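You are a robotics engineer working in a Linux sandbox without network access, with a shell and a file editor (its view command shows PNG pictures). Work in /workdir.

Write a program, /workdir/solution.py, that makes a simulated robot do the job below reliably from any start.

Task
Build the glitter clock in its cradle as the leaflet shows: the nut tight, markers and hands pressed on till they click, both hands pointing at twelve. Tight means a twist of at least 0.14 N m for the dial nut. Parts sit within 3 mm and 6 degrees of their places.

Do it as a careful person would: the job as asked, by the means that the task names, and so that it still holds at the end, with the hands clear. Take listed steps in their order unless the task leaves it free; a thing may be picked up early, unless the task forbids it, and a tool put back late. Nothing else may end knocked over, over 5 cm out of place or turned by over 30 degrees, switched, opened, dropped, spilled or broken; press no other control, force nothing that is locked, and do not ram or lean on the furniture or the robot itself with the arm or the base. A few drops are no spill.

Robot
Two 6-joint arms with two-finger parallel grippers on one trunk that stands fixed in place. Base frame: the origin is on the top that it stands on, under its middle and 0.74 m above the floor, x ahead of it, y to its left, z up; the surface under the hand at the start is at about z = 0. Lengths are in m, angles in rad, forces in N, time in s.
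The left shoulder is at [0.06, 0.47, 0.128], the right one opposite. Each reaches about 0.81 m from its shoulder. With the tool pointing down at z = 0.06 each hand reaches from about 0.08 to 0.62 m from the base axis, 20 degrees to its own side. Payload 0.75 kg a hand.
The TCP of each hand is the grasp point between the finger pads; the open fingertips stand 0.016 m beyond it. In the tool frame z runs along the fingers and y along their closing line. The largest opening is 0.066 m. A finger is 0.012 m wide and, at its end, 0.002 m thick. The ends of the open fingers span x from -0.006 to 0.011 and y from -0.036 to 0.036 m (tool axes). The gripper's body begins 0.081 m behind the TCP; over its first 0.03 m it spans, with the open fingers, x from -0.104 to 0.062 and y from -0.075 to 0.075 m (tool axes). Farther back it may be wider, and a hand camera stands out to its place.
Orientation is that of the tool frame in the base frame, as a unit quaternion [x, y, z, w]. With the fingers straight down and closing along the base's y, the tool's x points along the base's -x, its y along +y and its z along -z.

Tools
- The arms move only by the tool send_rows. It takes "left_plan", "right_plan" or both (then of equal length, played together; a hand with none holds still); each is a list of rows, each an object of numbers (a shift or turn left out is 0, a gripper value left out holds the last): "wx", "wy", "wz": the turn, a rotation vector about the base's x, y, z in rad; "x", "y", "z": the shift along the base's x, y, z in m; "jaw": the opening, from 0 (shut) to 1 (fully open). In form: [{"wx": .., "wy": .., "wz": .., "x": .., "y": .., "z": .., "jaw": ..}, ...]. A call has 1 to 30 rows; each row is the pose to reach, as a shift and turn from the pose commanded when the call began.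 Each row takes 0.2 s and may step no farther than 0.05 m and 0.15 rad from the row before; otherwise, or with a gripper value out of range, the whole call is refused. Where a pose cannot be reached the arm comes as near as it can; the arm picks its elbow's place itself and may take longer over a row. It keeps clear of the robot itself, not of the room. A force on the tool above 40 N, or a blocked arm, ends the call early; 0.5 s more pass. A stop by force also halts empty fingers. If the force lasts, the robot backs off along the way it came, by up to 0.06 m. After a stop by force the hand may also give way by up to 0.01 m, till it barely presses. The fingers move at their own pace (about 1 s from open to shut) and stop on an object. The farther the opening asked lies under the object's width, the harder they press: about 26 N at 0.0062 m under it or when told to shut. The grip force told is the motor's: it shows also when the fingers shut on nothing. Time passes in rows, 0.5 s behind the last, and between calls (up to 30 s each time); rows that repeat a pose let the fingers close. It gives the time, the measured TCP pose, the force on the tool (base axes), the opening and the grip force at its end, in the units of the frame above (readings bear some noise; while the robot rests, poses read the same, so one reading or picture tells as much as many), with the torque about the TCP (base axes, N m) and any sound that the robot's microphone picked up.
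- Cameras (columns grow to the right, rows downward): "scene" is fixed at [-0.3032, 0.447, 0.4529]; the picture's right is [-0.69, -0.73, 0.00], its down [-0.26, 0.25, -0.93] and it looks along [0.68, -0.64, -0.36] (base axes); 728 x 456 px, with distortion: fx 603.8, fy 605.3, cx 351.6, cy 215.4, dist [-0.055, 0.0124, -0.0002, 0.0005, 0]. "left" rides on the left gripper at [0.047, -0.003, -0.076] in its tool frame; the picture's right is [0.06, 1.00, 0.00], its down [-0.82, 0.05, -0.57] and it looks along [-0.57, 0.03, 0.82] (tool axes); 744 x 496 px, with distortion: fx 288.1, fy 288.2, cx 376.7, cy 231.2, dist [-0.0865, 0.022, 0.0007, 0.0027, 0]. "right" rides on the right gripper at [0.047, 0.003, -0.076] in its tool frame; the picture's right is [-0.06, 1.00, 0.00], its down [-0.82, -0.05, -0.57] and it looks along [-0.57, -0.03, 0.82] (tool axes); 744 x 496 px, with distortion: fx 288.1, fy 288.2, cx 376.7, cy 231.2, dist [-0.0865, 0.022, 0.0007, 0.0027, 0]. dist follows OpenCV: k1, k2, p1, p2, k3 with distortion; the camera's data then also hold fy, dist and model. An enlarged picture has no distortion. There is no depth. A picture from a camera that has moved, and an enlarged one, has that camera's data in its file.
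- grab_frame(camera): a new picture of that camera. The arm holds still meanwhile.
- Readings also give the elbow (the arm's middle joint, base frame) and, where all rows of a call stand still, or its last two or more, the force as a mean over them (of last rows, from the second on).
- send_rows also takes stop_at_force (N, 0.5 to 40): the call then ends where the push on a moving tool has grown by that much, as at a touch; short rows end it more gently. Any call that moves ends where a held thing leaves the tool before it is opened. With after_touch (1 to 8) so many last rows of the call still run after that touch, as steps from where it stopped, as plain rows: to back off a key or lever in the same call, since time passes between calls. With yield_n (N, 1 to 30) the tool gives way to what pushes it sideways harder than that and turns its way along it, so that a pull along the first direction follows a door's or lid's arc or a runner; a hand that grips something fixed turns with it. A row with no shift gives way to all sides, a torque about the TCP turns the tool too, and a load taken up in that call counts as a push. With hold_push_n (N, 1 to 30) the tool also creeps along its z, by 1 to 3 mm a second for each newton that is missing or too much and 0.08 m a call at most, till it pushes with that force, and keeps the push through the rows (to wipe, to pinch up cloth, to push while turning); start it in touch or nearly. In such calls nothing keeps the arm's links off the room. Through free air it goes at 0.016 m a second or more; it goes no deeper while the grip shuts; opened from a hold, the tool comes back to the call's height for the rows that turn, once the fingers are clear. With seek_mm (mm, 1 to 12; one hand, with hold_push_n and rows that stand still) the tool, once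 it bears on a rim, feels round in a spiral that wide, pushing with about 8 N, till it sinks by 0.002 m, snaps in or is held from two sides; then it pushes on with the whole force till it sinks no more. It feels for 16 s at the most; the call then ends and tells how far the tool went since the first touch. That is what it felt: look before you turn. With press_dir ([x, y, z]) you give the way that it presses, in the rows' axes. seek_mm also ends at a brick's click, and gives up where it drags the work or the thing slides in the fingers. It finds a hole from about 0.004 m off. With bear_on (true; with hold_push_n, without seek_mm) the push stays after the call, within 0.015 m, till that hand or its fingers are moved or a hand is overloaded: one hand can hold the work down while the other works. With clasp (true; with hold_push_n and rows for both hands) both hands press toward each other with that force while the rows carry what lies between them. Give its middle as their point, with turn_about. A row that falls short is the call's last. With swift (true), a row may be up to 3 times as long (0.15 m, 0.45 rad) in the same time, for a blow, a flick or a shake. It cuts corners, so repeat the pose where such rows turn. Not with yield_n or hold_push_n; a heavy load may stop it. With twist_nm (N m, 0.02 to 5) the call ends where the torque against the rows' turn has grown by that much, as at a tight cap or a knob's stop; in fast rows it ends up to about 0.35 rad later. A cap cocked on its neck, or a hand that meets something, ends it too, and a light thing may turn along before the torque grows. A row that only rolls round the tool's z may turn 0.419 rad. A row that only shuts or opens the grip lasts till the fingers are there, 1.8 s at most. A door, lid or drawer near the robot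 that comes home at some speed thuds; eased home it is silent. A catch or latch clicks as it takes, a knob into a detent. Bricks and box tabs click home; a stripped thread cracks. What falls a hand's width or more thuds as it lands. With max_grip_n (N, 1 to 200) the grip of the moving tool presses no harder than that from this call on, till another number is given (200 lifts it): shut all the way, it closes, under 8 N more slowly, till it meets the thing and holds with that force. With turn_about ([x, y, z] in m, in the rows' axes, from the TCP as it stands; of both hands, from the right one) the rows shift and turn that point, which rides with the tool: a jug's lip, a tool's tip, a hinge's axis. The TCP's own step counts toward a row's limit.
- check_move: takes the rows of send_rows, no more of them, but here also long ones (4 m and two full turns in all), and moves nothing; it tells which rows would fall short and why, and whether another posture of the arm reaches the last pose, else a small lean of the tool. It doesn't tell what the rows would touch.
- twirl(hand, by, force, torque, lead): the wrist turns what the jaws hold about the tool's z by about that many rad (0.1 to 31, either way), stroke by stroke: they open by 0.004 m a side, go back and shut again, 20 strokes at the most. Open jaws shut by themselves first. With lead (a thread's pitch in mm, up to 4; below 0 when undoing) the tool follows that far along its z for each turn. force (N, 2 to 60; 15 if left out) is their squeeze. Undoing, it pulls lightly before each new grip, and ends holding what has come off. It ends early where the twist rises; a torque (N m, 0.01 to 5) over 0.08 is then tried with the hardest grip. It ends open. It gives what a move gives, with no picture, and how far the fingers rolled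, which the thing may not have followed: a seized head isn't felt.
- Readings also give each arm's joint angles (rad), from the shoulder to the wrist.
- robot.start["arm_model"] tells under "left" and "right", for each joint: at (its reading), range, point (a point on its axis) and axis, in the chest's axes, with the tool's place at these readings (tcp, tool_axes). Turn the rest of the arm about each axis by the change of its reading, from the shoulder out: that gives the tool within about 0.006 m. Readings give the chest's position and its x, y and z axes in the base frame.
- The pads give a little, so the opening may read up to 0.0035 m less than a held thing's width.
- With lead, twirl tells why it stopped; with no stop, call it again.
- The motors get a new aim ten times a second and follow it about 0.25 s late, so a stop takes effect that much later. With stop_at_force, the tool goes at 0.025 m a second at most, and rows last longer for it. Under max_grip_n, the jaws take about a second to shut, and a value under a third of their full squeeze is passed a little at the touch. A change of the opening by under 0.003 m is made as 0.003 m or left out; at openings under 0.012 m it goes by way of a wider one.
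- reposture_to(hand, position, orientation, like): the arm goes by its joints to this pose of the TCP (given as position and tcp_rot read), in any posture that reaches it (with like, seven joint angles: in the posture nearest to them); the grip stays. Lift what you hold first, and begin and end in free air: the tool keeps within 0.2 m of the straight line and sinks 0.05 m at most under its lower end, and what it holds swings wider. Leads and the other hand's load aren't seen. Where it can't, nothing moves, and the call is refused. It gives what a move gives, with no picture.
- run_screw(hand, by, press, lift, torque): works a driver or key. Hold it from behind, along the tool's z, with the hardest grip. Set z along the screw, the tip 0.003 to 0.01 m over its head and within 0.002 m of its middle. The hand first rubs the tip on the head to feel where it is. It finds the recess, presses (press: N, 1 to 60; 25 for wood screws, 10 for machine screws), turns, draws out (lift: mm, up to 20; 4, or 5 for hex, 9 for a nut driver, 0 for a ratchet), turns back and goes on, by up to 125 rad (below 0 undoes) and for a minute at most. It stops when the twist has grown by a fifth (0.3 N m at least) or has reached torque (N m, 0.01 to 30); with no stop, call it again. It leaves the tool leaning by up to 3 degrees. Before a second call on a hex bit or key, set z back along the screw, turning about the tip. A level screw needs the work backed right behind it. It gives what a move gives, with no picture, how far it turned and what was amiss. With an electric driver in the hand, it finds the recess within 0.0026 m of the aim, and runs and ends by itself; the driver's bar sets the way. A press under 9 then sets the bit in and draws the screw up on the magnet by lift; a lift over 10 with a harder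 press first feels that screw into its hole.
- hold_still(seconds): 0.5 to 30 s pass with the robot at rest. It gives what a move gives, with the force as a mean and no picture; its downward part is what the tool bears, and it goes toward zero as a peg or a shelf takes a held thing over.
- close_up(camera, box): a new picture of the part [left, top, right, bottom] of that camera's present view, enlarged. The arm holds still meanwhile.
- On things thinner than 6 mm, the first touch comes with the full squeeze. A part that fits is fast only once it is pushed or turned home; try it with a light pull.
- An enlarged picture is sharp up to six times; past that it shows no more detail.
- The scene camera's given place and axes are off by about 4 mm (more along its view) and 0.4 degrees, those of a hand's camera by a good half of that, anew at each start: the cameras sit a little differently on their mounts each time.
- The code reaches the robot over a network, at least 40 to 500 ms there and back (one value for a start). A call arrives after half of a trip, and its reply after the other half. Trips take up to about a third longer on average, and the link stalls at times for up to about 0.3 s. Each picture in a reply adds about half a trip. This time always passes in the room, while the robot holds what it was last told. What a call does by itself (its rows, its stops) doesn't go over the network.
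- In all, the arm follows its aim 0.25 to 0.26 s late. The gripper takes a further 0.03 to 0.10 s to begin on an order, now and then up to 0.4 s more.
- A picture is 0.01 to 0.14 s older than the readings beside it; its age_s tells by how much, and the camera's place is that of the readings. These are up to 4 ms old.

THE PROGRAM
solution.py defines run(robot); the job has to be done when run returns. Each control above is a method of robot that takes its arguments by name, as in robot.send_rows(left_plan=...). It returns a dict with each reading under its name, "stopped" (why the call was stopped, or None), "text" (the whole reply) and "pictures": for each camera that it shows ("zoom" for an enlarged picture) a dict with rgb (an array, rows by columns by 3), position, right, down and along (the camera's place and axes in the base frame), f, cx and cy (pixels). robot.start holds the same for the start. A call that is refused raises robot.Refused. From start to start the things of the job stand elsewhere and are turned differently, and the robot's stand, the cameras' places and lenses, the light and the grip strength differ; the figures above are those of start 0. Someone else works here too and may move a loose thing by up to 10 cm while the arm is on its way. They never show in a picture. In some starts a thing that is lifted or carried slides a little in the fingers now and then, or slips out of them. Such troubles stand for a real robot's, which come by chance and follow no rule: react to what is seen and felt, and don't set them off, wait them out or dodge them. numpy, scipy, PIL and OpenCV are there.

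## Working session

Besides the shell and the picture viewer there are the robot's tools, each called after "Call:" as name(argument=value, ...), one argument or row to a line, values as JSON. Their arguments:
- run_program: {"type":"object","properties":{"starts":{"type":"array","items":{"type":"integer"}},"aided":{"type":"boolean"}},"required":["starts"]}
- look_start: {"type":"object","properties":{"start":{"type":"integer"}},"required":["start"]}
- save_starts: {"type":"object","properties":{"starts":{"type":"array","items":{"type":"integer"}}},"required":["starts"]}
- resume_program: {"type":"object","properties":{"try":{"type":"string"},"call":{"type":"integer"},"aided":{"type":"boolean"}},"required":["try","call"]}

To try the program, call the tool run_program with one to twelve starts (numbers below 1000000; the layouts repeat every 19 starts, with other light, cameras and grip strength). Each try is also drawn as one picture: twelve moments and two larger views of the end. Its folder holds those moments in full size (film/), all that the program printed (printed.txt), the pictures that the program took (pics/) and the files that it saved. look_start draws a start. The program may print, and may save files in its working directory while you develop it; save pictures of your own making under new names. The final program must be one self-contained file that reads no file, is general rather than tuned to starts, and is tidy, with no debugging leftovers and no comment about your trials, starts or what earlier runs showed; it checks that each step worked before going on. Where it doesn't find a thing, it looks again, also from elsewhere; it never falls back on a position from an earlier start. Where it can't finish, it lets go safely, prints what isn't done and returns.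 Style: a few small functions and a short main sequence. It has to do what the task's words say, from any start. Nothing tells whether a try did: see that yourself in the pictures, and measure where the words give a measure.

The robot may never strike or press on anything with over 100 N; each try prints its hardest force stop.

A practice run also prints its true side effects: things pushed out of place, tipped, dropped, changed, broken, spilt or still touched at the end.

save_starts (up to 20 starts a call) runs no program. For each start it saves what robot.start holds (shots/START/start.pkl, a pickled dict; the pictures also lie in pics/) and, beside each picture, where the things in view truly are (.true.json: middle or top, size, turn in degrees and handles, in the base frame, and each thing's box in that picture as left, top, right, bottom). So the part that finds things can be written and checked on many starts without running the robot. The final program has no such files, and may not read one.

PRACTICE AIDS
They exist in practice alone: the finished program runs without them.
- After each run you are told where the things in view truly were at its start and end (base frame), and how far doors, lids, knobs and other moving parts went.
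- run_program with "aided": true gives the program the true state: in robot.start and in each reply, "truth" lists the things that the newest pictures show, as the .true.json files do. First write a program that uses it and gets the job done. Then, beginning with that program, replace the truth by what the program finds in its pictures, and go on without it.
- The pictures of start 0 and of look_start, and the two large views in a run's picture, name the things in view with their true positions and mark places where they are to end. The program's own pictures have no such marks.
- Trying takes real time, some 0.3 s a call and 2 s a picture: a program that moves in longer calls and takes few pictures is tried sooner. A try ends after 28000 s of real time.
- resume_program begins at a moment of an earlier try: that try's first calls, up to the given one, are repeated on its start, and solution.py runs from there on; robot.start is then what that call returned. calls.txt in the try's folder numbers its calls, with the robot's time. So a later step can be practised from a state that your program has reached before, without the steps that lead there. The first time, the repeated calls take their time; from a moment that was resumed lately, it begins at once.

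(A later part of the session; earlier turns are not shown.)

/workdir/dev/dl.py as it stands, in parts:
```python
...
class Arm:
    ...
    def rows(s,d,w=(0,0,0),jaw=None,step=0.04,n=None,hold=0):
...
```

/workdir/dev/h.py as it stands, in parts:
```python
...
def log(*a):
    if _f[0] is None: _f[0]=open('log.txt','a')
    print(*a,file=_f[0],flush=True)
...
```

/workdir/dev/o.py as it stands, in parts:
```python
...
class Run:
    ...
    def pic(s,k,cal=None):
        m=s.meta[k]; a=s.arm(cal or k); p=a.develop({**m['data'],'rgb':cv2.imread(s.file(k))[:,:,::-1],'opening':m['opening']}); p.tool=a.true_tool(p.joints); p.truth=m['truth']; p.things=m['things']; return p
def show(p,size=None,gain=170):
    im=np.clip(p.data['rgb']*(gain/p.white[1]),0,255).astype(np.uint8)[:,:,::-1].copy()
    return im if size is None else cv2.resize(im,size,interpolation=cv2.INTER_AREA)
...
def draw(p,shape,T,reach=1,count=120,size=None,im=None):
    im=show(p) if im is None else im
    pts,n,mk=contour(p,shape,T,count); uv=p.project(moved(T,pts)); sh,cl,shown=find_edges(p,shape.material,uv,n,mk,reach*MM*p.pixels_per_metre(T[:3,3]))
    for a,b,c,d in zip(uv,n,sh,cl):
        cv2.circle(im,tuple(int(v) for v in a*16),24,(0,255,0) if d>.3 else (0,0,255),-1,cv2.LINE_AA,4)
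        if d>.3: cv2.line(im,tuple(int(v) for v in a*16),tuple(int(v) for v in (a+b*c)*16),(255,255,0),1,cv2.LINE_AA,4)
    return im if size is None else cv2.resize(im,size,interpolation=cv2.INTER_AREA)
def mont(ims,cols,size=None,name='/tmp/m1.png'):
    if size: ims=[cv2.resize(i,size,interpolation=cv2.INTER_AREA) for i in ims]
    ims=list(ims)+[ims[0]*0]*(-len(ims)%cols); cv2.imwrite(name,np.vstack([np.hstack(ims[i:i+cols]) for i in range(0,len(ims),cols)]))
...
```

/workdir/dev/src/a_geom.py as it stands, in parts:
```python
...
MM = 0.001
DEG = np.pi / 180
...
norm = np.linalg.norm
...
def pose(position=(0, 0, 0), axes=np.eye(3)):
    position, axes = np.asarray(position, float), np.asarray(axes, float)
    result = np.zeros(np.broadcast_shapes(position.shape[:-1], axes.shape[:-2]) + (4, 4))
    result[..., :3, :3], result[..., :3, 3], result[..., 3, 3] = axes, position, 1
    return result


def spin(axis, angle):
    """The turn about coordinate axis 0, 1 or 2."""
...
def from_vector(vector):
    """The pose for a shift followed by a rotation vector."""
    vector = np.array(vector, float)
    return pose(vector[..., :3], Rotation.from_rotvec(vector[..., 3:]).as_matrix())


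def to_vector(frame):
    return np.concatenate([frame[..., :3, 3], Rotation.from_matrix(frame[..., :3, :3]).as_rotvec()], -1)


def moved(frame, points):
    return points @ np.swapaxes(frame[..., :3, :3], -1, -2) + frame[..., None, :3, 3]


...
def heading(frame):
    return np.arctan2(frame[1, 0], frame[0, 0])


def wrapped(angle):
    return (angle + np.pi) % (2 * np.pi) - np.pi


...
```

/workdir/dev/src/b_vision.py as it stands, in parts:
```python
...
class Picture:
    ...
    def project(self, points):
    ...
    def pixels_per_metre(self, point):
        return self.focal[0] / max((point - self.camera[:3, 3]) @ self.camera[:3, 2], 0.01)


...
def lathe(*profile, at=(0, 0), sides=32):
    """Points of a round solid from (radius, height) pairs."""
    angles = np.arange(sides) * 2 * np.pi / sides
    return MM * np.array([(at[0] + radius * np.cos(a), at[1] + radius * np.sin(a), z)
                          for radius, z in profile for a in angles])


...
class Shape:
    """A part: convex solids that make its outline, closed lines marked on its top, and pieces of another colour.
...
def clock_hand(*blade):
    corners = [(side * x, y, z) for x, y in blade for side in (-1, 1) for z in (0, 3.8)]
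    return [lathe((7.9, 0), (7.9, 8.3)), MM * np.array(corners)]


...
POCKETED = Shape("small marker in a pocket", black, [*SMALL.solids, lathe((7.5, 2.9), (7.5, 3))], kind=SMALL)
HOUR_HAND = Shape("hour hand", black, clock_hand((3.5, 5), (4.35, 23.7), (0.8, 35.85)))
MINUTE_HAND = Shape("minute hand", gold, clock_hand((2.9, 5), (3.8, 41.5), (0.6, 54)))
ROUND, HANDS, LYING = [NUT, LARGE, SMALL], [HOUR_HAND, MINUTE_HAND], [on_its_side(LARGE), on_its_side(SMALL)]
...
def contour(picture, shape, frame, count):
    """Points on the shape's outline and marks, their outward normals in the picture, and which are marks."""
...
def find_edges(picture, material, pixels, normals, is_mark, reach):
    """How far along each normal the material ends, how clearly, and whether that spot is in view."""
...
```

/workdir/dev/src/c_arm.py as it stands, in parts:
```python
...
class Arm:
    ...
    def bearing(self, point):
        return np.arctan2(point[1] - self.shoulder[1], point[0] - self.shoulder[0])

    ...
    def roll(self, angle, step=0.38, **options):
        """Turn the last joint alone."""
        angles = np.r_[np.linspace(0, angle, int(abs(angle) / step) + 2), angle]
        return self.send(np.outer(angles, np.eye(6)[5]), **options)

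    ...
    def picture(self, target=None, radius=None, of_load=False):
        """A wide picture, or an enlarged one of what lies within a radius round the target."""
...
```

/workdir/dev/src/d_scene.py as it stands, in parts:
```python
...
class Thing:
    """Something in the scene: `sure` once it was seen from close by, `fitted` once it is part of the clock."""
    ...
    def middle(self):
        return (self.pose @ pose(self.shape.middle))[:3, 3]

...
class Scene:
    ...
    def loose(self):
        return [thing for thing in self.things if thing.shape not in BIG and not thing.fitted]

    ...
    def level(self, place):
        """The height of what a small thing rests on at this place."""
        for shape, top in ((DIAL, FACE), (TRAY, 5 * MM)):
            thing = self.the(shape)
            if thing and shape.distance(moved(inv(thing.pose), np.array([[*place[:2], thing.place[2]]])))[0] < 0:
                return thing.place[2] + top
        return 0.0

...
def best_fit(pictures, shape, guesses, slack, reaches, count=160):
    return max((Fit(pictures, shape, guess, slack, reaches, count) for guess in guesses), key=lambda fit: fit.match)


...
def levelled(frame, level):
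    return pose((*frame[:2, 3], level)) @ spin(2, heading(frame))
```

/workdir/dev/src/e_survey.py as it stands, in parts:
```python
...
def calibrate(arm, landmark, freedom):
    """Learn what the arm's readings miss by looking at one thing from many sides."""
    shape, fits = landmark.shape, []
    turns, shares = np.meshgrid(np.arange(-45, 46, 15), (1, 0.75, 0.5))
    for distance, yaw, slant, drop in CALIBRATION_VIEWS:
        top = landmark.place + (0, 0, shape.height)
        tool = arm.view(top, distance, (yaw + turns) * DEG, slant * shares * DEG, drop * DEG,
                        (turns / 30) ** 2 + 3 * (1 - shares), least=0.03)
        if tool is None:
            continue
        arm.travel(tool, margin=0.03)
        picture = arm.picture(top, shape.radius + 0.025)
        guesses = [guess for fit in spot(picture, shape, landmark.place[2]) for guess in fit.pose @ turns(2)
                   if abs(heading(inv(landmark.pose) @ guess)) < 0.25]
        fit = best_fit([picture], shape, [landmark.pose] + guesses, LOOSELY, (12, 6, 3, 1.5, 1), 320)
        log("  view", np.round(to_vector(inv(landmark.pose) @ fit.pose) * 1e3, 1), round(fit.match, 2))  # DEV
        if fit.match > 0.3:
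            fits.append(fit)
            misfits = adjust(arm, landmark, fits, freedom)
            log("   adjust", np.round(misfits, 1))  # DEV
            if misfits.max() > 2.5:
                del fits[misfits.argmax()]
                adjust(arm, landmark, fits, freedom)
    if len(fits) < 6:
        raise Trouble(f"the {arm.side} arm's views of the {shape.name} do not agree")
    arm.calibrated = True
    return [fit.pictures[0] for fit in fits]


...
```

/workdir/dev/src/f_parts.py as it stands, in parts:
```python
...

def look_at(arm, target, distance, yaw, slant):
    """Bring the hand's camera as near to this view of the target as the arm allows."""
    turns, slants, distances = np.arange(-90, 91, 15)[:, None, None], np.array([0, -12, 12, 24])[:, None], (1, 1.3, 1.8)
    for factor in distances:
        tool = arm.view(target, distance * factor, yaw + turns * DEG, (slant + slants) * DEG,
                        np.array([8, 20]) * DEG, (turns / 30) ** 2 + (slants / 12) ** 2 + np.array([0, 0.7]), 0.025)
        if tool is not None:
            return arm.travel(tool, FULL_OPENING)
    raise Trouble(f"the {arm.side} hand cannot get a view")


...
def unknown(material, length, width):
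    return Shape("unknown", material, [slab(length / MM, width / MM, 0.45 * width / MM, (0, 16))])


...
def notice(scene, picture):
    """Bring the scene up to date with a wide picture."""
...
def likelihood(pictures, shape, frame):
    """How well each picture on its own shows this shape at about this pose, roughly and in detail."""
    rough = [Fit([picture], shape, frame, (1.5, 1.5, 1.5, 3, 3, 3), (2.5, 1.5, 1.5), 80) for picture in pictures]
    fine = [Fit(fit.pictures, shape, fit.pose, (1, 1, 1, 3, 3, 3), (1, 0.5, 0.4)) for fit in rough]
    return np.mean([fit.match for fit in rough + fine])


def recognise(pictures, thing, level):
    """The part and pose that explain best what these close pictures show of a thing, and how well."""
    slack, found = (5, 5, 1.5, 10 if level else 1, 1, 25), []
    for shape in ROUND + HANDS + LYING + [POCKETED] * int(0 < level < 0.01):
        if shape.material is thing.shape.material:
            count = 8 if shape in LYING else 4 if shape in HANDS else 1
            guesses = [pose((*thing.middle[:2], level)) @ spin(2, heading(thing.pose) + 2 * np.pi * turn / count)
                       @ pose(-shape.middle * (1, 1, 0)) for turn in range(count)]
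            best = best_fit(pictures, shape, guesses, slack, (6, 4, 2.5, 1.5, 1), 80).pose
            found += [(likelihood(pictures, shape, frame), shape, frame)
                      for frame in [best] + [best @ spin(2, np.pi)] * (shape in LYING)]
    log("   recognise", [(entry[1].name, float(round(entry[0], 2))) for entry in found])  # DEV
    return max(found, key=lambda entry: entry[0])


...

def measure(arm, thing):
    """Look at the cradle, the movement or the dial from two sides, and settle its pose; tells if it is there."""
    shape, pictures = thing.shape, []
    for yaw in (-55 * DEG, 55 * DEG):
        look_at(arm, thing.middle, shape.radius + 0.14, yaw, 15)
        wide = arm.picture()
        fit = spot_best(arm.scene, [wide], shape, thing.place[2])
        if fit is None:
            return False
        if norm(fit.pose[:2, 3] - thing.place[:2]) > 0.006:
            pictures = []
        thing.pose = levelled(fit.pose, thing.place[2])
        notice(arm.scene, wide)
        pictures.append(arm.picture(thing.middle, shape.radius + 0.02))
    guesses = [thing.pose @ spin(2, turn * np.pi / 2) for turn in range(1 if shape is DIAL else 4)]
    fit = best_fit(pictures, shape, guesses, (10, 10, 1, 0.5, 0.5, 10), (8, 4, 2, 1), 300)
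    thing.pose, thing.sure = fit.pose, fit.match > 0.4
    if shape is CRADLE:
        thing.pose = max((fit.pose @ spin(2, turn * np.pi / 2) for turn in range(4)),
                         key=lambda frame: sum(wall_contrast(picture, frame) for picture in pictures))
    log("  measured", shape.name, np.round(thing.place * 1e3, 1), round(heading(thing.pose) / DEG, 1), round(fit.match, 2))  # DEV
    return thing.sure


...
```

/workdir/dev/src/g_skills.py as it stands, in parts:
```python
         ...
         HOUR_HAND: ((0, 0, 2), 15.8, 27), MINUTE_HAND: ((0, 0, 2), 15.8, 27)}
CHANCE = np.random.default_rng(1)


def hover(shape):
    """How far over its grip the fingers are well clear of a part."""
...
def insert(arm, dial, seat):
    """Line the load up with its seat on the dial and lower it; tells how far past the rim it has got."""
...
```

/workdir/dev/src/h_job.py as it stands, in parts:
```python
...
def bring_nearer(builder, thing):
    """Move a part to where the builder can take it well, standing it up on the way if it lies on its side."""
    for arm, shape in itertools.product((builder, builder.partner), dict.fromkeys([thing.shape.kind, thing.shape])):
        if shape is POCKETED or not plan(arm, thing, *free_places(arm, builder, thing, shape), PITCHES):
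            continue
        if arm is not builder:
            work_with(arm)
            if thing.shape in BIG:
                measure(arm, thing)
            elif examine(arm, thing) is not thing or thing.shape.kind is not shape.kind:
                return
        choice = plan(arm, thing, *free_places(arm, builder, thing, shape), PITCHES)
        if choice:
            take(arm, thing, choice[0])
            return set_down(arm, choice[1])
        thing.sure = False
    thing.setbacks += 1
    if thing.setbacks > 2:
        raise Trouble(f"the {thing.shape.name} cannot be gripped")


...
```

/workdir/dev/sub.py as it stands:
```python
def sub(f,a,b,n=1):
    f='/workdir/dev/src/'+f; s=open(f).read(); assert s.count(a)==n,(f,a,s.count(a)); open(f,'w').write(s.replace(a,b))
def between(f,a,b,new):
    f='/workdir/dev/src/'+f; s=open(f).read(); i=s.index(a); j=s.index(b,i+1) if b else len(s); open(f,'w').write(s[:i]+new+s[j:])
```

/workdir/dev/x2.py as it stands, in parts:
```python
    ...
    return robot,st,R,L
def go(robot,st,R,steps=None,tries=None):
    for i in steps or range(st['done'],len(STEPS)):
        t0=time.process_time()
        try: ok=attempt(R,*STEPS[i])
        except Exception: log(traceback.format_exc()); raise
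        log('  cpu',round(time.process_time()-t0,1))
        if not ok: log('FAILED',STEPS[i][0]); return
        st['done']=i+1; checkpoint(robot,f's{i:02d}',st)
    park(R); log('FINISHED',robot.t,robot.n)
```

View /tmp/m1.png

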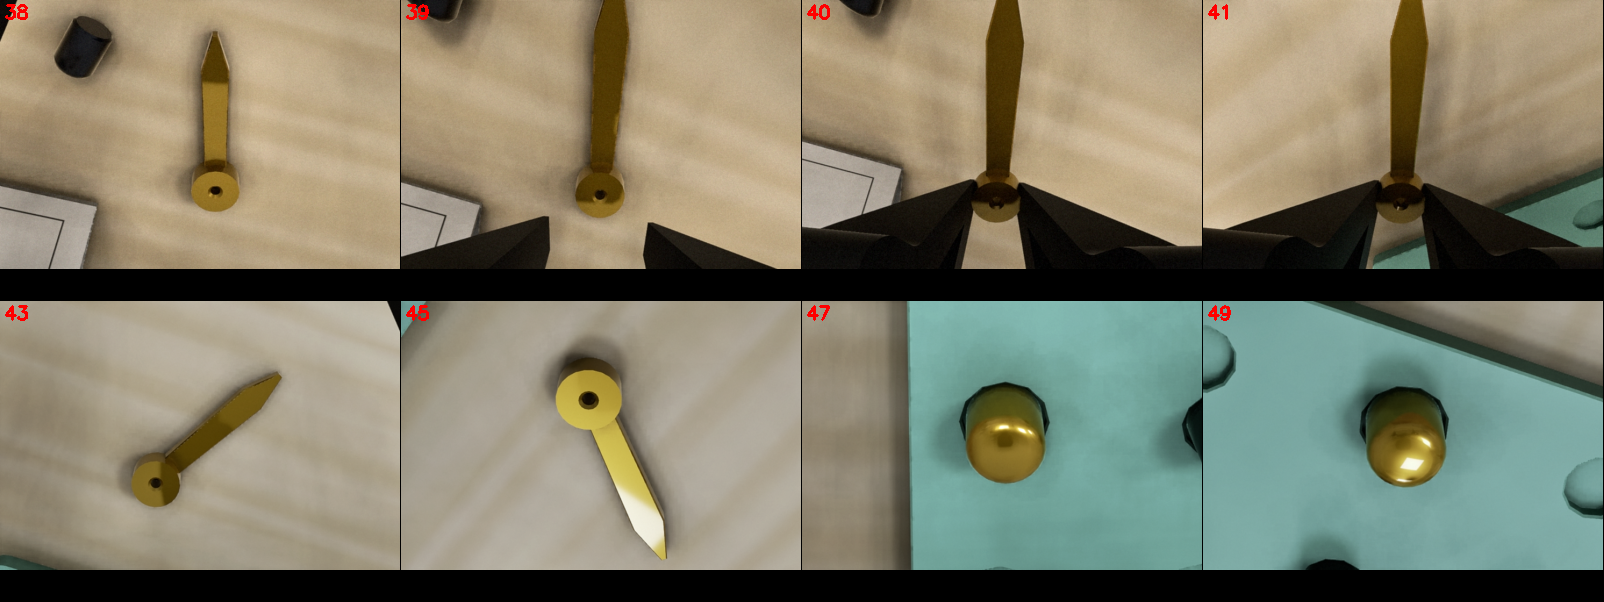

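```bash
cd /workdir/dev; export OMP_NUM_THREADS=1; cat > t33.py <<'E'
from o import *
np.set_printoptions(linewidth=200,formatter={'float':lambda v:f'{v:6.2f}'})
r=Run('038')
def mk(v):
    R,H,z0,z1,w0,w1,y1,w2,y2=v
    corners=[(s*x,y,z) for x,y in((w0,5),(w1,y1),(w2,y2)) for s in(-1,1) for z in(z0,z1)]
    return Shape('h',gold,[lathe((R,0),(R,H)),MM*np.array(corners)])
v=np.array([7.9,8.3,0,3.8,2.9,3.8,41.5,.6,54])
G=[[r.pic(k) for k in ks] for ks in((2,4),(36,38,39),(43,45))]
for k in(42,43,44,45): print(k,[(n,to_vector(p)*1e3) for n,p in r.meta[k]['things'] if norm(p[:2,3]-(.19,-.02))<.04])
t=[p for n,p in r.meta[45]['things'] if norm(p[:2,3]-(.19,-.02))<.04][0]
T=[[p for n,p in r.meta[k]['things'] if n=='minute hand'][0] for k in(5,39)]
fs=[Fit(G[2],MINUTE_HAND,t@spin(2,a*np.pi/2)@pose((0,-d,0)),(5,5,1.5,1,1,25),(6,4,2.5,1.5,1)) for a in range(4) for d in(.015,.023)]; print([round(f.match,2) for f in fs]); T.append(max(fs,key=lambda f:f.match).pose)
print(to_vector(T[2])*1e3,likelihood(G[2],MINUTE_HAND,T[2]))
for it in range(4):
    sh=mk(v); rows=[]
    for gi,(P,t) in enumerate(zip(G,T)):
        f=Fit(P,sh,t,(3,3,3,.05,.05,5),(2,1,.7,.5)); T[gi]=f.pose
        for p in P:
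            pts,n,mkk=contour(p,sh,f.pose,300); uv=p.project(moved(f.pose,pts)); sc=p.pixels_per_metre(f.pose[:3,3]); s,c,_=find_edges(p,gold,uv,n,mkk,.7*MM*sc)
            rows.append((gi,p,n,uv+n*s[:,None],c,sc))
    def res(x):
        s2=mk(x[:9]); out=[]
        for gi,p,n,e,c,sc in rows:
            t=T[gi]@from_vector(np.r_[x[9+4*gi:12+4*gi]*MM,0,0,x[12+4*gi]*DEG])
            d=[]
            for so in s2.solids:
                h=cv2.convexHull(p.project(moved(t,so)).astype(np.float32),returnPoints=False)[:,0]; q=p.project(moved(t,so))[h]; st=np.roll(q,-1,0)-q; nn=st[:,::-1]*(1,-1)/(norm(st,axis=1)[:,None]+1e-9)
                d.append((e@nn.T-(q*nn).sum(1)).max(1))
            out.append(np.min(d,0)/sc/MM*np.sqrt(c))
        return np.r_[np.concatenate(out),(x[:9]-v)*.05,x[9:]*.02]
    x=least_squares(res,np.r_[v,np.zeros(12)],loss='cauchy',f_scale=.12,diff_step=None).x; v=x[:9]; print(v,f.match)
print([t[2,3]*1e3 for t in T])
mont([draw(p,mk(v),t,.7,160,(480,320)) for P,t in zip(G,T) for p in P]+[cv2.resize(show(r.pic(k)),(480,320)) for k in(42,44)],3)
E
python3 t33.py
```

```text
42 [('minute hand', array([199.93, -29.30,   0.00,   0.00,   0.00, 1047.20]))]
43 [('unknown', array([181.61, -19.56,   0.00,   0.00,   0.00, 2702.81]))]
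44 [('unknown', array([181.61, -19.56,   0.00,   0.00,   0.00, 2702.81]))]
45 [('unknown', array([193.63, -22.02,   0.00,   0.00,   0.00, 2499.28]))]
[np.float64(0.0), np.float64(0.01), np.float64(0.11), np.float64(0.18), np.float64(0.01), np.float64(0.01), np.float64(0.7), np.float64(0.27)]
[202.48 -28.36   0.39   0.28  -2.55 1015.44] 0.6609070788706184
[  7.94   8.31   2.51   3.83   3.39   4.19  42.25   0.33  55.03] 0.5981650975950266
[  7.95   8.26   3.26   3.71   3.44   4.31  42.15   0.24  55.48] 0.6205986177870078
[  7.95   8.25   3.68   3.68   3.45   4.37  42.13   0.29  55.50] 0.6357685167311299
[  7.95   8.25   3.68   3.68   3.45   4.37  42.14   0.28  55.50] 0.6318213010996789
[np.float64(0.3560964497474144), np.float64(-0.12956067966412166), np.float64(0.5251597364951064)]
```

View /tmp/m1.png

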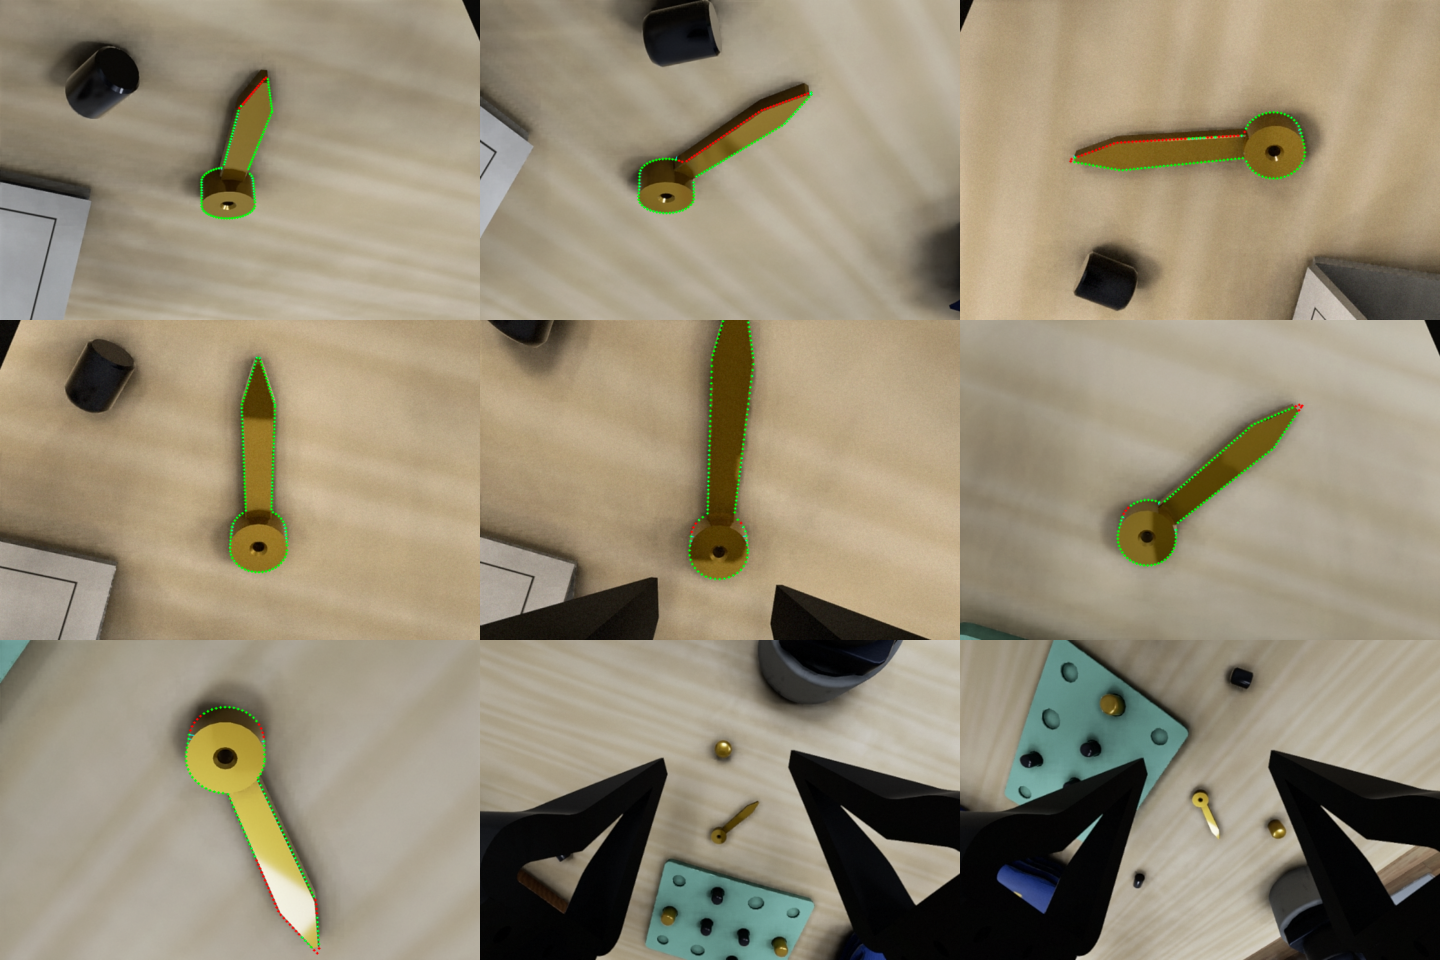

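```bash
cd /workdir/dev; python3 - <<'E'
from sub import *
sub('b_vision.py','clock_hand((2.9, 5), (3.8, 41.5), (0.6, 54))','clock_hand((3.4, 5), (4.25, 42.1), (0.8, 54.1))')
between('f_parts.py','def recognise(','def measure(','''def guesses_for(shape, seen, level):
    """Poses in which a part might lie where this was seen; glare may have hidden either end of a hand."""
    count = 8 if shape in LYING else 2 if shape in HANDS else 1
    lengthwise = heading(seen.pose) + np.pi / 2 * (seen.shape.size[0] > seen.shape.size[1])
    spare = (shape.size[1] - max(seen.shape.size[:2])) / 2
    shifts = [(0, spare, 0), (0, -spare, 0)] if shape in HANDS and spare > 3 * MM else [(0, 0, 0)]
    return [pose((*seen.middle[:2], level)) @ spin(2, lengthwise) @ turn @ pose(shift - shape.middle * (1, 1, 0))
            for turn in turns(count) for shift in shifts]


def recognise(pictures, seen, level):
    """The part and pose that explain best what these close pictures show of a thing, and how well."""
    slack, found = (5, 5, 1.5, 10 if level else 1, 1, 25), []
    for shape in ROUND + HANDS + LYING + [POCKETED] * int(0 < level < 0.01):
        if shape.material is seen[0].shape.material:
            guesses = [guess for each in seen[:1 if shape in LYING else 2] for guess in guesses_for(shape, each, level)]
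            best = best_fit(pictures, shape, guesses, slack, (6, 4, 2.5, 1.5, 1), 80).pose
            found += [(likelihood(pictures, shape, frame), shape, frame)
                      for frame in [best] + [best @ spin(2, np.pi)] * (shape in LYING)]
    log("   recognise", [(entry[1].name, float(round(entry[0], 2))) for entry in found])  # DEV
    return max(found, key=lambda entry: entry[0])


def examine(arm, thing):
    """Look at a small thing from close by and from several sides, to settle what it is and how it lies."""
    scene, pictures, seen, material, aside = arm.scene, [], [], thing.shape.material, CHANCE.uniform(-10, 10)
    target, radius, thing.sure = thing.middle, thing.shape.size.max() / 2 + 0.012, False
    for yaw in (aside - 55, aside + 55):
        look_at(arm, target, 0.2, yaw * DEG, 30)
        notice(scene, arm.picture())
        near = [other for other in scene.loose() if other.shape.material is material and not other.sure
                and norm(other.middle - target) < 0.03]
        if near:
            seen.append(min(near, key=lambda other: norm(other.middle - target)))
            target, radius = seen[-1].middle, max(radius, seen[-1].shape.size.max() / 2 + 0.012)
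        pictures.append(arm.picture(target, radius))
    scene.things = [other for other in scene.things if other is not thing and other not in seen]
    if not seen:
        return
    match, shape, frame = recognise(pictures, seen, scene.level(target))
    if shape in LYING:
        look_at(arm, frame[:3, 3], 0.18, wrapped(2 * (heading(frame) - arm.bearing(target))) / 2, 30)
        pictures.append(arm.picture(target, 0.02))
        match, shape, frame = recognise(pictures, [Thing(shape, frame)], scene.level(target))
    thing.shape, thing.pose = (shape, frame) if match > 0.35 else (unknown(material, 0.02, 0.02), levelled(pose(target), frame[2, 3]))
    thing.sure = True
    scene.things.append(thing)
    log("  examined", thing.shape.name, np.round(thing.middle * 1e3, 1), round(heading(thing.pose) / DEG), round(match, 2))  # DEV


''')
sub('g_skills.py','''CHANCE = np.random.default_rng(1)
''','')
sub('f_parts.py','''def look_at(''','''CHANCE = np.random.default_rng(1)


def look_at(''')
sub('h_job.py','''            if thing.shape in BIG:
                measure(arm, thing)
            elif examine(arm, thing) is not thing or thing.shape.kind is not shape.kind:
                return
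''','''            (measure if thing.shape in BIG else examine)(arm, thing)
            if not thing.sure or thing.shape.kind is not shape.kind:
                return
''')
E
sed -i 's/^def go(robot,st,R,steps=None,tries=None):/def go(robot,st,R,steps=None):/' x2.py; python3 -c "
import sys; sys.path.insert(0,'/workdir/dev')
from x2 import *"
```

```text
(no output)
```

Call:
resume_program(
  try="037_start0",
  call=431,
  aided=true,
)

```text
start 0: the program crashed; ended at 828 s after 15 calls; force stops 0; side effects: none; picture: runs/039_start0/film.png
truly, at the start (base frame, m): clock cradle middle [0.404, -0.241, 0.021], turned -178.0 degrees; clock movement middle [0.113, -0.256, 0.024], turned -76.0 degrees; glitter clock dial middle [0.408, -0.453, 0.05], turned -84.0 degrees; dial nut middle [0.437, -0.04, 0.005], turned -122.0 degrees; small hour marker middle [0.192, 0.111, 0.007], turned 105.0 degrees; small hour marker middle [0.308, 0.034, 0.012], turned -90.0 degrees; large hour marker middle [0.308, 0.079, 0.012], turned -90.0 degrees; small hour marker middle [0.353, 0.034, 0.012], turned -90.0 degrees; small hour marker middle [0.263, -0.011, 0.012], turned -90.0 degrees; large hour marker middle [0.308, -0.056, 0.012], turned -90.0 degrees; small hour marker middle [0.236, -0.134, 0.007], turned 20.0 degrees; small hour marker middle [0.308, -0.011, 0.012], turned -90.0 degrees; large hour marker middle [0.317, -0.142, 0.008], turned 90.0 degrees; small hour marker middle [0.482, 0.025, 0.007], turned -17.0 degrees; small hour marker middle [0.278, -0.198, 0.007], turned -131.0 degrees; large hour marker middle [0.113, -0.051, 0.008], turned 40.0 degrees
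truly, at the end (base frame, m): clock cradle middle [0.407, -0.235, 0.021], turned 158.0 degrees; glitter clock dial middle [0.407, -0.235, 0.047], turned 158.0 degrees; dial nut middle [0.407, -0.236, 0.056], turned 9.0 degrees; small hour marker middle [0.192, 0.111, 0.007], turned 105.0 degrees; small hour marker middle [0.308, 0.034, 0.012], turned -90.0 degrees; large hour marker middle [0.308, 0.079, 0.012], turned -90.0 degrees; small hour marker middle [0.353, 0.034, 0.012], turned -90.0 degrees; small hour marker middle [0.263, -0.011, 0.012], turned -90.0 degrees; large hour marker middle [0.308, -0.056, 0.012], turned -90.0 degrees; small hour marker middle [0.236, -0.134, 0.007], turned 20.0 degrees; small hour marker middle [0.308, -0.011, 0.012], turned -90.0 degrees; large hour marker middle [0.317, -0.142, 0.008], turned 90.0 degrees; small hour marker middle [0.482, 0.025, 0.007], turned -17.0 degrees; small hour marker middle [0.278, -0.198, 0.007], turned -131.0 degrees; large hour marker middle [0.113, -0.051, 0.008], turned 40.0 degrees; hour hand middle [0.401, -0.249, 0.067], turned 157.0 degrees
Traceback (most recent call last):
  File "solution.py", line 6, in run
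    go(robot,st,R,[18,9,10,11])
    ~~^^^^^^^^^^^^^^^^^^^^^^^^^
  File "/workdir/dev/x2.py", line 29, in go
    try: ok=attempt(R,*STEPS[i])
            ~~~~~~~^^^^^^^^^^^^^
  File "/workdir/dev/src/h_job.py", line 214, in attempt
    step(builder, *details)
    ~~~~^^^^^^^^^^^^^^^^^^^
  File "/workdir/dev/src/h_job.py", line 173, in fit_hand
    click_in(arm, dial, fetch(arm, kind, dial, pose([(0, 0, SEATS[kind][1] * MM)])))
                        ~~~~~^^^^^^^^^^^^^^^^^^^^^^^^^^^^^^^^^^^^^^^^^^^^^^^^^^^^^^
  File "/workdir/dev/src/h_job.py", line 49, in fetch
    bring_nearer(arm, thing)
    ~~~~~~~~~~~~^^^^^^^^^^^^
  File "/workdir/dev/src/h_job.py", line 21, in bring_nearer
    work_with(arm)
    ~~~~~~~~~^^^^^
  File "/workdir/dev/src/h_job.py", line 12, in work_with
    calibrate(arm, copy.copy(arm.scene.the(TRAY)), 0.003)
    ~~~~~~~~~^^^^^^^^^^^^^^^^^^^^^^^^^^^^^^^^^^^^^^^^^^^^
  File "/workdir/dev/src/e_survey.py", line 73, in calibrate
    guesses = [guess for fit in spot(picture, shape, landmark.place[2]) for guess in fit.pose @ turns(2)
                                                                                                ~~~~~^^^
TypeError: 'numpy.ndarray' object is not callable
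```

```bash
cd /workdir/runs; cat 039*/log.txt | grep -v "pic " | cut -c1-220; tail -5 039*/printed.txt
```

```text
RESTORED /workdir/dev/cp/037_start0_hour.npy 0.0006000000000000727
STEP the minute hand 0 t 800.0 call 431
   recognise [('nut', 0.02), ('large marker', 0.03), ('minute hand', 0.78), ('lying large marker', 0.11), ('lying large marker', 0.11)]
  examined minute hand [503.8  72.3   4.5] 105 0.78
  plan minute hand right inf inf
  plan minute hand right inf inf
  plan minute hand left 9.5 4.5
Traceback (most recent call last):
  File "/workdir/dev/x2.py", line 29, in go
    try: ok=attempt(R,*STEPS[i])
            ~~~~~~~^^^^^^^^^^^^^
  File "/workdir/dev/src/h_job.py", line 214, in attempt
    step(builder, *details)
    ~~~~^^^^^^^^^^^^^^^^^^^
  File "/workdir/dev/src/h_job.py", line 173, in fit_hand
    click_in(arm, dial, fetch(arm, kind, dial, pose([(0, 0, SEATS[kind][1] * MM)])))
                        ~~~~~^^^^^^^^^^^^^^^^^^^^^^^^^^^^^^^^^^^^^^^^^^^^^^^^^^^^^^
  File "/workdir/dev/src/h_job.py", line 49, in fetch
    bring_nearer(arm, thing)
    ~~~~~~~~~~~~^^^^^^^^^^^^
  File "/workdir/dev/src/h_job.py", line 21, in bring_nearer
    work_with(arm)
    ~~~~~~~~~^^^^^
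  File "/workdir/dev/src/h_job.py", line 12, in work_with
    calibrate(arm, copy.copy(arm.scene.the(TRAY)), 0.003)
    ~~~~~~~~~^^^^^^^^^^^^^^^^^^^^^^^^^^^^^^^^^^^^^^^^^^^^
  File "/workdir/dev/src/e_survey.py", line 73, in calibrate
    guesses = [guess for fit in spot(picture, shape, landmark.place[2]) for guess in fit.pose @ turns(2)
                                                                                                ~~~~~^^^
TypeError: 'numpy.ndarray' object is not callable

    ~~~~~~~~~^^^^^^^^^^^^^^^^^^^^^^^^^^^^^^^^^^^^^^^^^^^^
  File "/workdir/dev/src/e_survey.py", line 73, in calibrate
    guesses = [guess for fit in spot(picture, shape, landmark.place[2]) for guess in fit.pose @ turns(2)
                                                                                                ~~~~~^^^
TypeError: 'numpy.ndarray' object is not callable
```

```bash
cd /workdir/dev; python3 - <<'E'
from sub import *
sub('e_survey.py','turns, shares = np.meshgrid','asides, shares = np.meshgrid')
sub('e_survey.py','(yaw + turns) * DEG','(yaw + asides) * DEG')
sub('e_survey.py','(turns / 30) ** 2','(asides / 30) ** 2')
sub('f_parts.py','turns, slants, distances = np.arange(-90, 91, 15)[:, None, None], np.array([0, -12, 12, 24])[:, None], (1, 1.3, 1.8)\n    for factor in distances:','asides, slants = np.arange(-90, 91, 15)[:, None, None], np.array([0, -12, 12, 24])[:, None]\n    for factor in (1, 1.3, 1.8):')
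sub('f_parts.py','yaw + turns * DEG','yaw + asides * DEG')
sub('f_parts.py','(turns / 30) ** 2','(asides / 30) ** 2')
E
python3 -m pyflakes --version 2>/dev/null; python3 -c "
import sys; sys.path.insert(0,'/workdir/dev')
from x2 import *"
```

```text
(no output)
```

Call:
resume_program(
  try="037_start0",
  call=431,
  aided=true,
)

```text
start 0: the program ran to its end; ended at 1342 s after 265 calls; force stops 0; side effects: none; picture: runs/040_start0/film.png
truly, at the start (base frame, m): clock cradle middle [0.404, -0.241, 0.021], turned -178.0 degrees; clock movement middle [0.113, -0.256, 0.024], turned -76.0 degrees; glitter clock dial middle [0.408, -0.453, 0.05], turned -84.0 degrees; dial nut middle [0.437, -0.04, 0.005], turned -122.0 degrees; small hour marker middle [0.192, 0.111, 0.007], turned 105.0 degrees; small hour marker middle [0.308, 0.034, 0.012], turned -90.0 degrees; large hour marker middle [0.308, 0.079, 0.012], turned -90.0 degrees; small hour marker middle [0.353, 0.034, 0.012], turned -90.0 degrees; small hour marker middle [0.263, -0.011, 0.012], turned -90.0 degrees; large hour marker middle [0.308, -0.056, 0.012], turned -90.0 degrees; small hour marker middle [0.236, -0.134, 0.007], turned 20.0 degrees; small hour marker middle [0.308, -0.011, 0.012], turned -90.0 degrees; large hour marker middle [0.317, -0.142, 0.008], turned 90.0 degrees; small hour marker middle [0.482, 0.025, 0.007], turned -17.0 degrees; small hour marker middle [0.278, -0.198, 0.007], turned -131.0 degrees; large hour marker middle [0.113, -0.051, 0.008], turned 40.0 degrees
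truly, at the end (base frame, m): clock cradle middle [0.407, -0.235, 0.021], turned 158.0 degrees; glitter clock dial middle [0.406, -0.235, 0.047], turned 158.0 degrees; dial nut middle [0.406, -0.235, 0.056], turned 9.0 degrees; small hour marker middle [0.192, 0.111, 0.007], turned 105.0 degrees; small hour marker middle [0.308, 0.033, 0.012], turned -90.0 degrees; large hour marker middle [0.308, 0.078, 0.012], turned -90.0 degrees; small hour marker middle [0.353, 0.033, 0.012], turned -90.0 degrees; small hour marker middle [0.366, -0.183, 0.055], turned -84.0 degrees; large hour marker middle [0.308, -0.057, 0.012], turned -90.0 degrees; small hour marker middle [0.341, -0.244, 0.055], turned 90.0 degrees; small hour marker middle [0.308, -0.012, 0.012], turned -90.0 degrees; large hour marker middle [0.317, -0.142, 0.008], turned 90.0 degrees; small hour marker middle [0.482, 0.025, 0.007], turned -17.0 degrees; small hour marker middle [0.354, -0.275, 0.055], turned -155.0 degrees; large hour marker middle [0.113, -0.051, 0.008], turned 40.0 degrees; hour hand middle [0.401, -0.248, 0.067], turned 157.0 degrees
```

```bash
cd /workdir/runs; cat 040*/log.txt | grep -v "pic " | cut -c1-220; tail -5 040*/printed.txt
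```

```text
RESTORED /workdir/dev/cp/037_start0_hour.npy 0.0006000000000000727
STEP the minute hand 0 t 800.0 call 431
   recognise [('nut', 0.01), ('large marker', 0.03), ('minute hand', 0.78), ('lying large marker', 0.11), ('lying large marker', 0.11)]
  examined minute hand [503.9  72.3   4.5] 105 0.78
  plan minute hand right inf inf
  plan minute hand right inf inf
  plan minute hand left 9.6 4.6
  view [  7.1 -15.5   7.9 -41.6 -39.5  40.6] 0.97
   adjust [  0.1]
  view [ -3.3   2.7   1.1  -1.9   2.2  -2.1] 0.89
   adjust [  0.1   0.2]
  view [  1.8   0.2   0.9   5.9  -1.6   0.6] 0.97
   adjust [  0.2   0.2   0.2]
  view [  0.8   0.8   0.0   1.0   0.8   0.8] 0.99
   adjust [  0.3   0.2   0.2   0.1]
  view [  0.1  -0.5   0.1  -1.0   0.4   0.9] 0.89
   adjust [  0.3   0.5   0.3   0.2   0.5]
  view [ -2.3   0.3  -0.6   1.0 -27.8   1.7] 0.82
   adjust [  0.9   1.2   0.8   0.8   0.9   4.3]
  view [ -0.7  -0.2   0.2  -2.1   2.4  -1.4] 1.0
   adjust [  0.5   0.4   0.5   0.3   0.4   0.5]
  view [  0.1  -0.2   0.1  -2.1   3.2  -0.3] 0.94
   adjust [  0.5   0.5   0.5   0.3   0.4   0.5   0.4]
   recognise [('nut', 0.02), ('large marker', 0.11), ('minute hand', 0.85), ('lying large marker', 0.15), ('lying large marker', 0.13)]
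  examined minute hand [500.1  76.2   4.4] 106 0.85
  plan minute hand left 8.9 3.8
   hover [ -0.1  -0.2  -0.1   0.5   0.9  -0.7] 0.81
   gripped 0.0148 [  0.1  -0.6   2.0  -1.1  -6.1  -2.5]
   hold [  0.3  -0.3  -0.3  -0.3  31.5  19.4] 0.97 0.0148
   hold [  0.5   0.1  -0.1   3.5  14.7  33.8] 0.35 0.0148
   lower [  0.4  -0.3   0.3  -3.8   0.1   1.6] [  0.1  -3.9  -1.0]
   recognise [('nut', 0.02), ('large marker', 0.03), ('minute hand', 0.71), ('lying large marker', 0.11), ('lying large marker', 0.11)]
  examined minute hand [180.8 -58.9   4.4] 21 0.71
  plan minute hand right 3.9 2.3
   hover [  0.2  -0.2  -0.3  -3.9  -3.2  -9.0] 0.74
   gripped 0.0148 [  0.3   0.4   1.9   4.9  -3.4  -4.1]
   hold [ -0.2  -0.2   0.5   1.5 -63.8  -1.9] 0.7 0.0148
   hold [  0.8   0.0   0.4  -0.8 -33.1  13.0] 0.77 0.0148
   sight [ -0.2  -0.3  -0.4   1.2  -0.2  11.4] 0.82 259
   hold [  0.1  -0.1  -0.2  -0.0  -5.9  -2.7] 0.74 0.0146
   sight [  0.0  -0.2   0.3   1.1   0.0  -0.0] 0.81 243
   lower [ -0.2   0.3   0.7   2.4   1.9  -3.0] [  0.6   1.1   1.0]
  [515 send_rows] None ['heard: snap']
   hold [ -1.1   0.1  -0.5   2.1   5.4 -46.7] 0.65 0.0148
   pressed 27 7.7 True
  cpu 7.0
CHECKPOINT s18 call 519 t 978.8
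STEP the marker at 1 0 t 978.8 call 519
   recognise [('small marker', 0.21), ('hour hand', 0.13), ('lying small marker', 0.8), ('lying small marker', 0.75)]
   recognise [('small marker', 0.24), ('hour hand', 0.13), ('lying small marker', 0.79), ('lying small marker', 0.73)]
  examined lying small marker [283.1 -196.6   6.9] 139 0.79
  plan lying small marker right 5.3 1.3
  plan lying small marker right 5.3 1.3
   hover [ -0.2  -0.1   0.2   1.2  -1.0  -0.1] 0.93
   gripped 0.0115 [ -0.4   0.3  -0.8  -1.7  10.1   4.9]
   hold [ -0.2  -0.2  -0.1   0.2  -4.5  -3.5] 0.52 0.0115
   hold [  0.7  -0.0   0.2  -0.4   8.3  -2.6] 0.94 0.0115
   lower [  0.3   0.3   0.8   1.9  -3.6  -4.5] [ -0.4  -2.8   1.0]
   recognise [('small marker', 0.74), ('hour hand', 0.17), ('lying small marker', 0.34), ('lying small marker', 0.33)]
  examined small marker [278.3 -197.7   8.5] -98 0.74
  plan small marker right 1.8 0.0
   hover [  0.2  -0.4   0.1  -1.0   1.3   4.3] 0.68
   gripped 0.0118 [  0.5   0.7   0.3  -3.0  -2.4  -0.4]
   hold [ -0.1  -0.2  -0.3   0.5  33.9  -2.1] 0.99 0.0118
   hold [ -0.3   0.2  -0.0  -1.1  -6.4   2.6] 0.84 0.0118
   sight [ -0.6   0.7  -0.2  -0.0  -0.6   7.0] 0.46 83
   hold [  0.4   0.1  -0.0  -1.1   3.3   1.5] 0.96 0.0118
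   sight [ -0.0  -0.1   0.1   0.7  -0.0   1.3] 0.35 54
   lower [ -0.1  -0.3   2.4   7.0  -5.9  -2.8] [  1.3   0.4   2.6]
  [577 send_rows] None ['heard: snap']
   hold [ -0.7   0.0   0.0  -0.8 -15.6   0.1] 0.35 0.0118
   pressed 27 4.4 True
  cpu 6.5
CHECKPOINT s09 call 581 t 1103.5
STEP the marker at 2 0 t 1103.5 call 581
   recognise [('small marker', 0.36), ('hour hand', 0.18), ('lying small marker', 0.76), ('lying small marker', 0.69)]
   recognise [('small marker', 0.33), ('hour hand', 0.16), ('lying small marker', 0.72), ('lying small marker', 0.63)]
  examined lying small marker [240.3 -133.1   6.7] -70 0.72
  plan lying small marker right 3.5 0.5
  plan lying small marker right 3.6 0.5
   hover [  0.1  -0.4   0.1  -0.7   1.5   9.1] 0.88
   gripped 0.0112 [  0.2  -0.3   0.2   3.6   0.0  -2.8]
   hold [ -0.1  -0.1   0.2   0.3   9.5   1.4] 0.65 0.0112
   hold [ -0.6   0.1  -0.3  -0.0 -13.8  -2.5] 0.63 0.0112
   lower [  0.6   1.2   0.6   5.2   0.4  -1.8] [ -1.1  -0.4  -0.2]
   recognise [('small marker', 0.76), ('hour hand', 0.15), ('lying small marker', 0.32), ('lying small marker', 0.29)]
  examined small marker [201.5 -100.0   7.9] 113 0.76
  plan small marker right 1.9 0.0
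   hover [ -0.1  -0.3   0.2   0.4   4.1   2.6] 0.75
   gripped 0.0115 [  0.4   0.0   1.4   7.6  -2.6  -3.4]
   hold [ -0.5  -0.2  -0.4   0.5  24.0  -1.1] 0.93 0.0115
   hold [  0.4  -0.0   0.1  -0.8   9.3   0.4] 0.89 0.0115
   sight [  0.2  -0.4   0.2  -1.6  -2.8  -6.9] 0.78 146
   hold [ -0.3   0.3   0.1  -3.4 -12.1   1.3] 0.98 0.0115
   sight [ -0.1   0.1  -0.1  -0.8  -1.7  -0.2] 0.73 124
   lower [  0.6   0.6   1.6   5.7  -3.7  -2.8] [  1.8   2.3   4.4]
  [637 send_rows] None ['heard: snap']
   hold [ -0.1  -0.0   0.2   1.9 -23.8   0.1] 0.51 0.0118
   pressed 27 5.4 True
  cpu 11.8
CHECKPOINT s10 call 641 t 1235.7
STEP the marker at 4 0 t 1235.7 call 641
  MOVED tray [  0.3   0.0   0.0] [  0.3  -0.0  -0.0] 0.5428056542238141
  MOVED tray [  0.3  -0.0   0.0] [  0.3   0.0  -0.0] 0.9921064328899448
   recognise [('small marker', 0.61), ('hour hand', 0.2), ('lying small marker', 0.33), ('lying small marker', 0.3), ('small marker in a pocket', 0.73)]
  examined small marker in a pocket [312.3  34.8  12.4] -151 0.73
   recognise [('small marker', 0.62), ('hour hand', 0.19), ('lying small marker', 0.34), ('lying small marker', 0.29), ('small marker in a pocket', 0.74)]
  examined small marker in a pocket [312.5 -10.1  12.6] -163 0.74
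   recognise [('small marker', 0.62), ('hour hand', 0.19), ('lying small marker', 0.32), ('lying small marker', 0.31), ('small marker in a pocket', 0.75)]
  examined small marker in a pocket [267.3 -10.3  12.7] -148 0.75
  plan small marker in a pocket right 2.4 0.6
   hover [  0.3  -0.4   0.2  -2.8  -1.3   0.1] 0.9
   gripped 0.0118 [  0.2   0.1   0.7  -2.8  -2.4  -0.6]
   hold [  0.3   0.1  -0.1  -0.6  11.8  -0.6] 0.4 0.0118
   hold [ -0.7   0.1  -0.3  -4.9  15.9   0.9] 0.9 0.0118
   sight [  0.6   0.1  -0.0  -0.7   2.0  -0.6] 0.74 123
   hold [  0.3  -0.0  -0.0  -2.6   8.9   0.4] 0.91 0.0118
   sight [  0.1   0.1   0.2  -1.3   1.6   0.2] 0.7 115
   lower [  0.6   0.2   2.2   4.5   2.6   4.3] [  1.3   0.6   1.5]
  [691 send_rows] None ['heard: snap']
   hold [ -2.0  -0.0  -0.2  -0.2 -21.6   0.2] 0.53 0.0118
   pressed 27 6.2 True
  cpu 4.1
CHECKPOINT s11 call 695 t 1337.2
FINISHED 1341.7 696
```

```bash
cd /workdir/dev; export OMP_NUM_THREADS=1; grep -A3 -n "pressed\|heard" ../runs/040*/log.txt | grep pic | head; grep -B8 -A12 "515 send" ../runs/040*/log.txt | grep pic; python3 - <<'E'
from o import *
r=Run('040'); print(len(r.meta))
E
python3 o.py 040 4 400 29 30 31 32 33 34 35 38
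```

```text
76-  pic 33 call 516 t 971.6
122-  pic 52 call 578 t 1096.6
168-  pic 71 call 638 t 1228.8
214-  pic 94 call 692 t 1330.3
  pic 30 call 504 t 950.3
  pic 31 call 506 t 953.9
  pic 32 call 507 t 953.9
  pic 33 call 516 t 971.6
  pic 34 call 521 t 983.3
  pic 35 call 522 t 983.3
  pic 36 call 524 t 988.5
  pic 37 call 525 t 988.5
  pic 38 call 527 t 992.0
94
```

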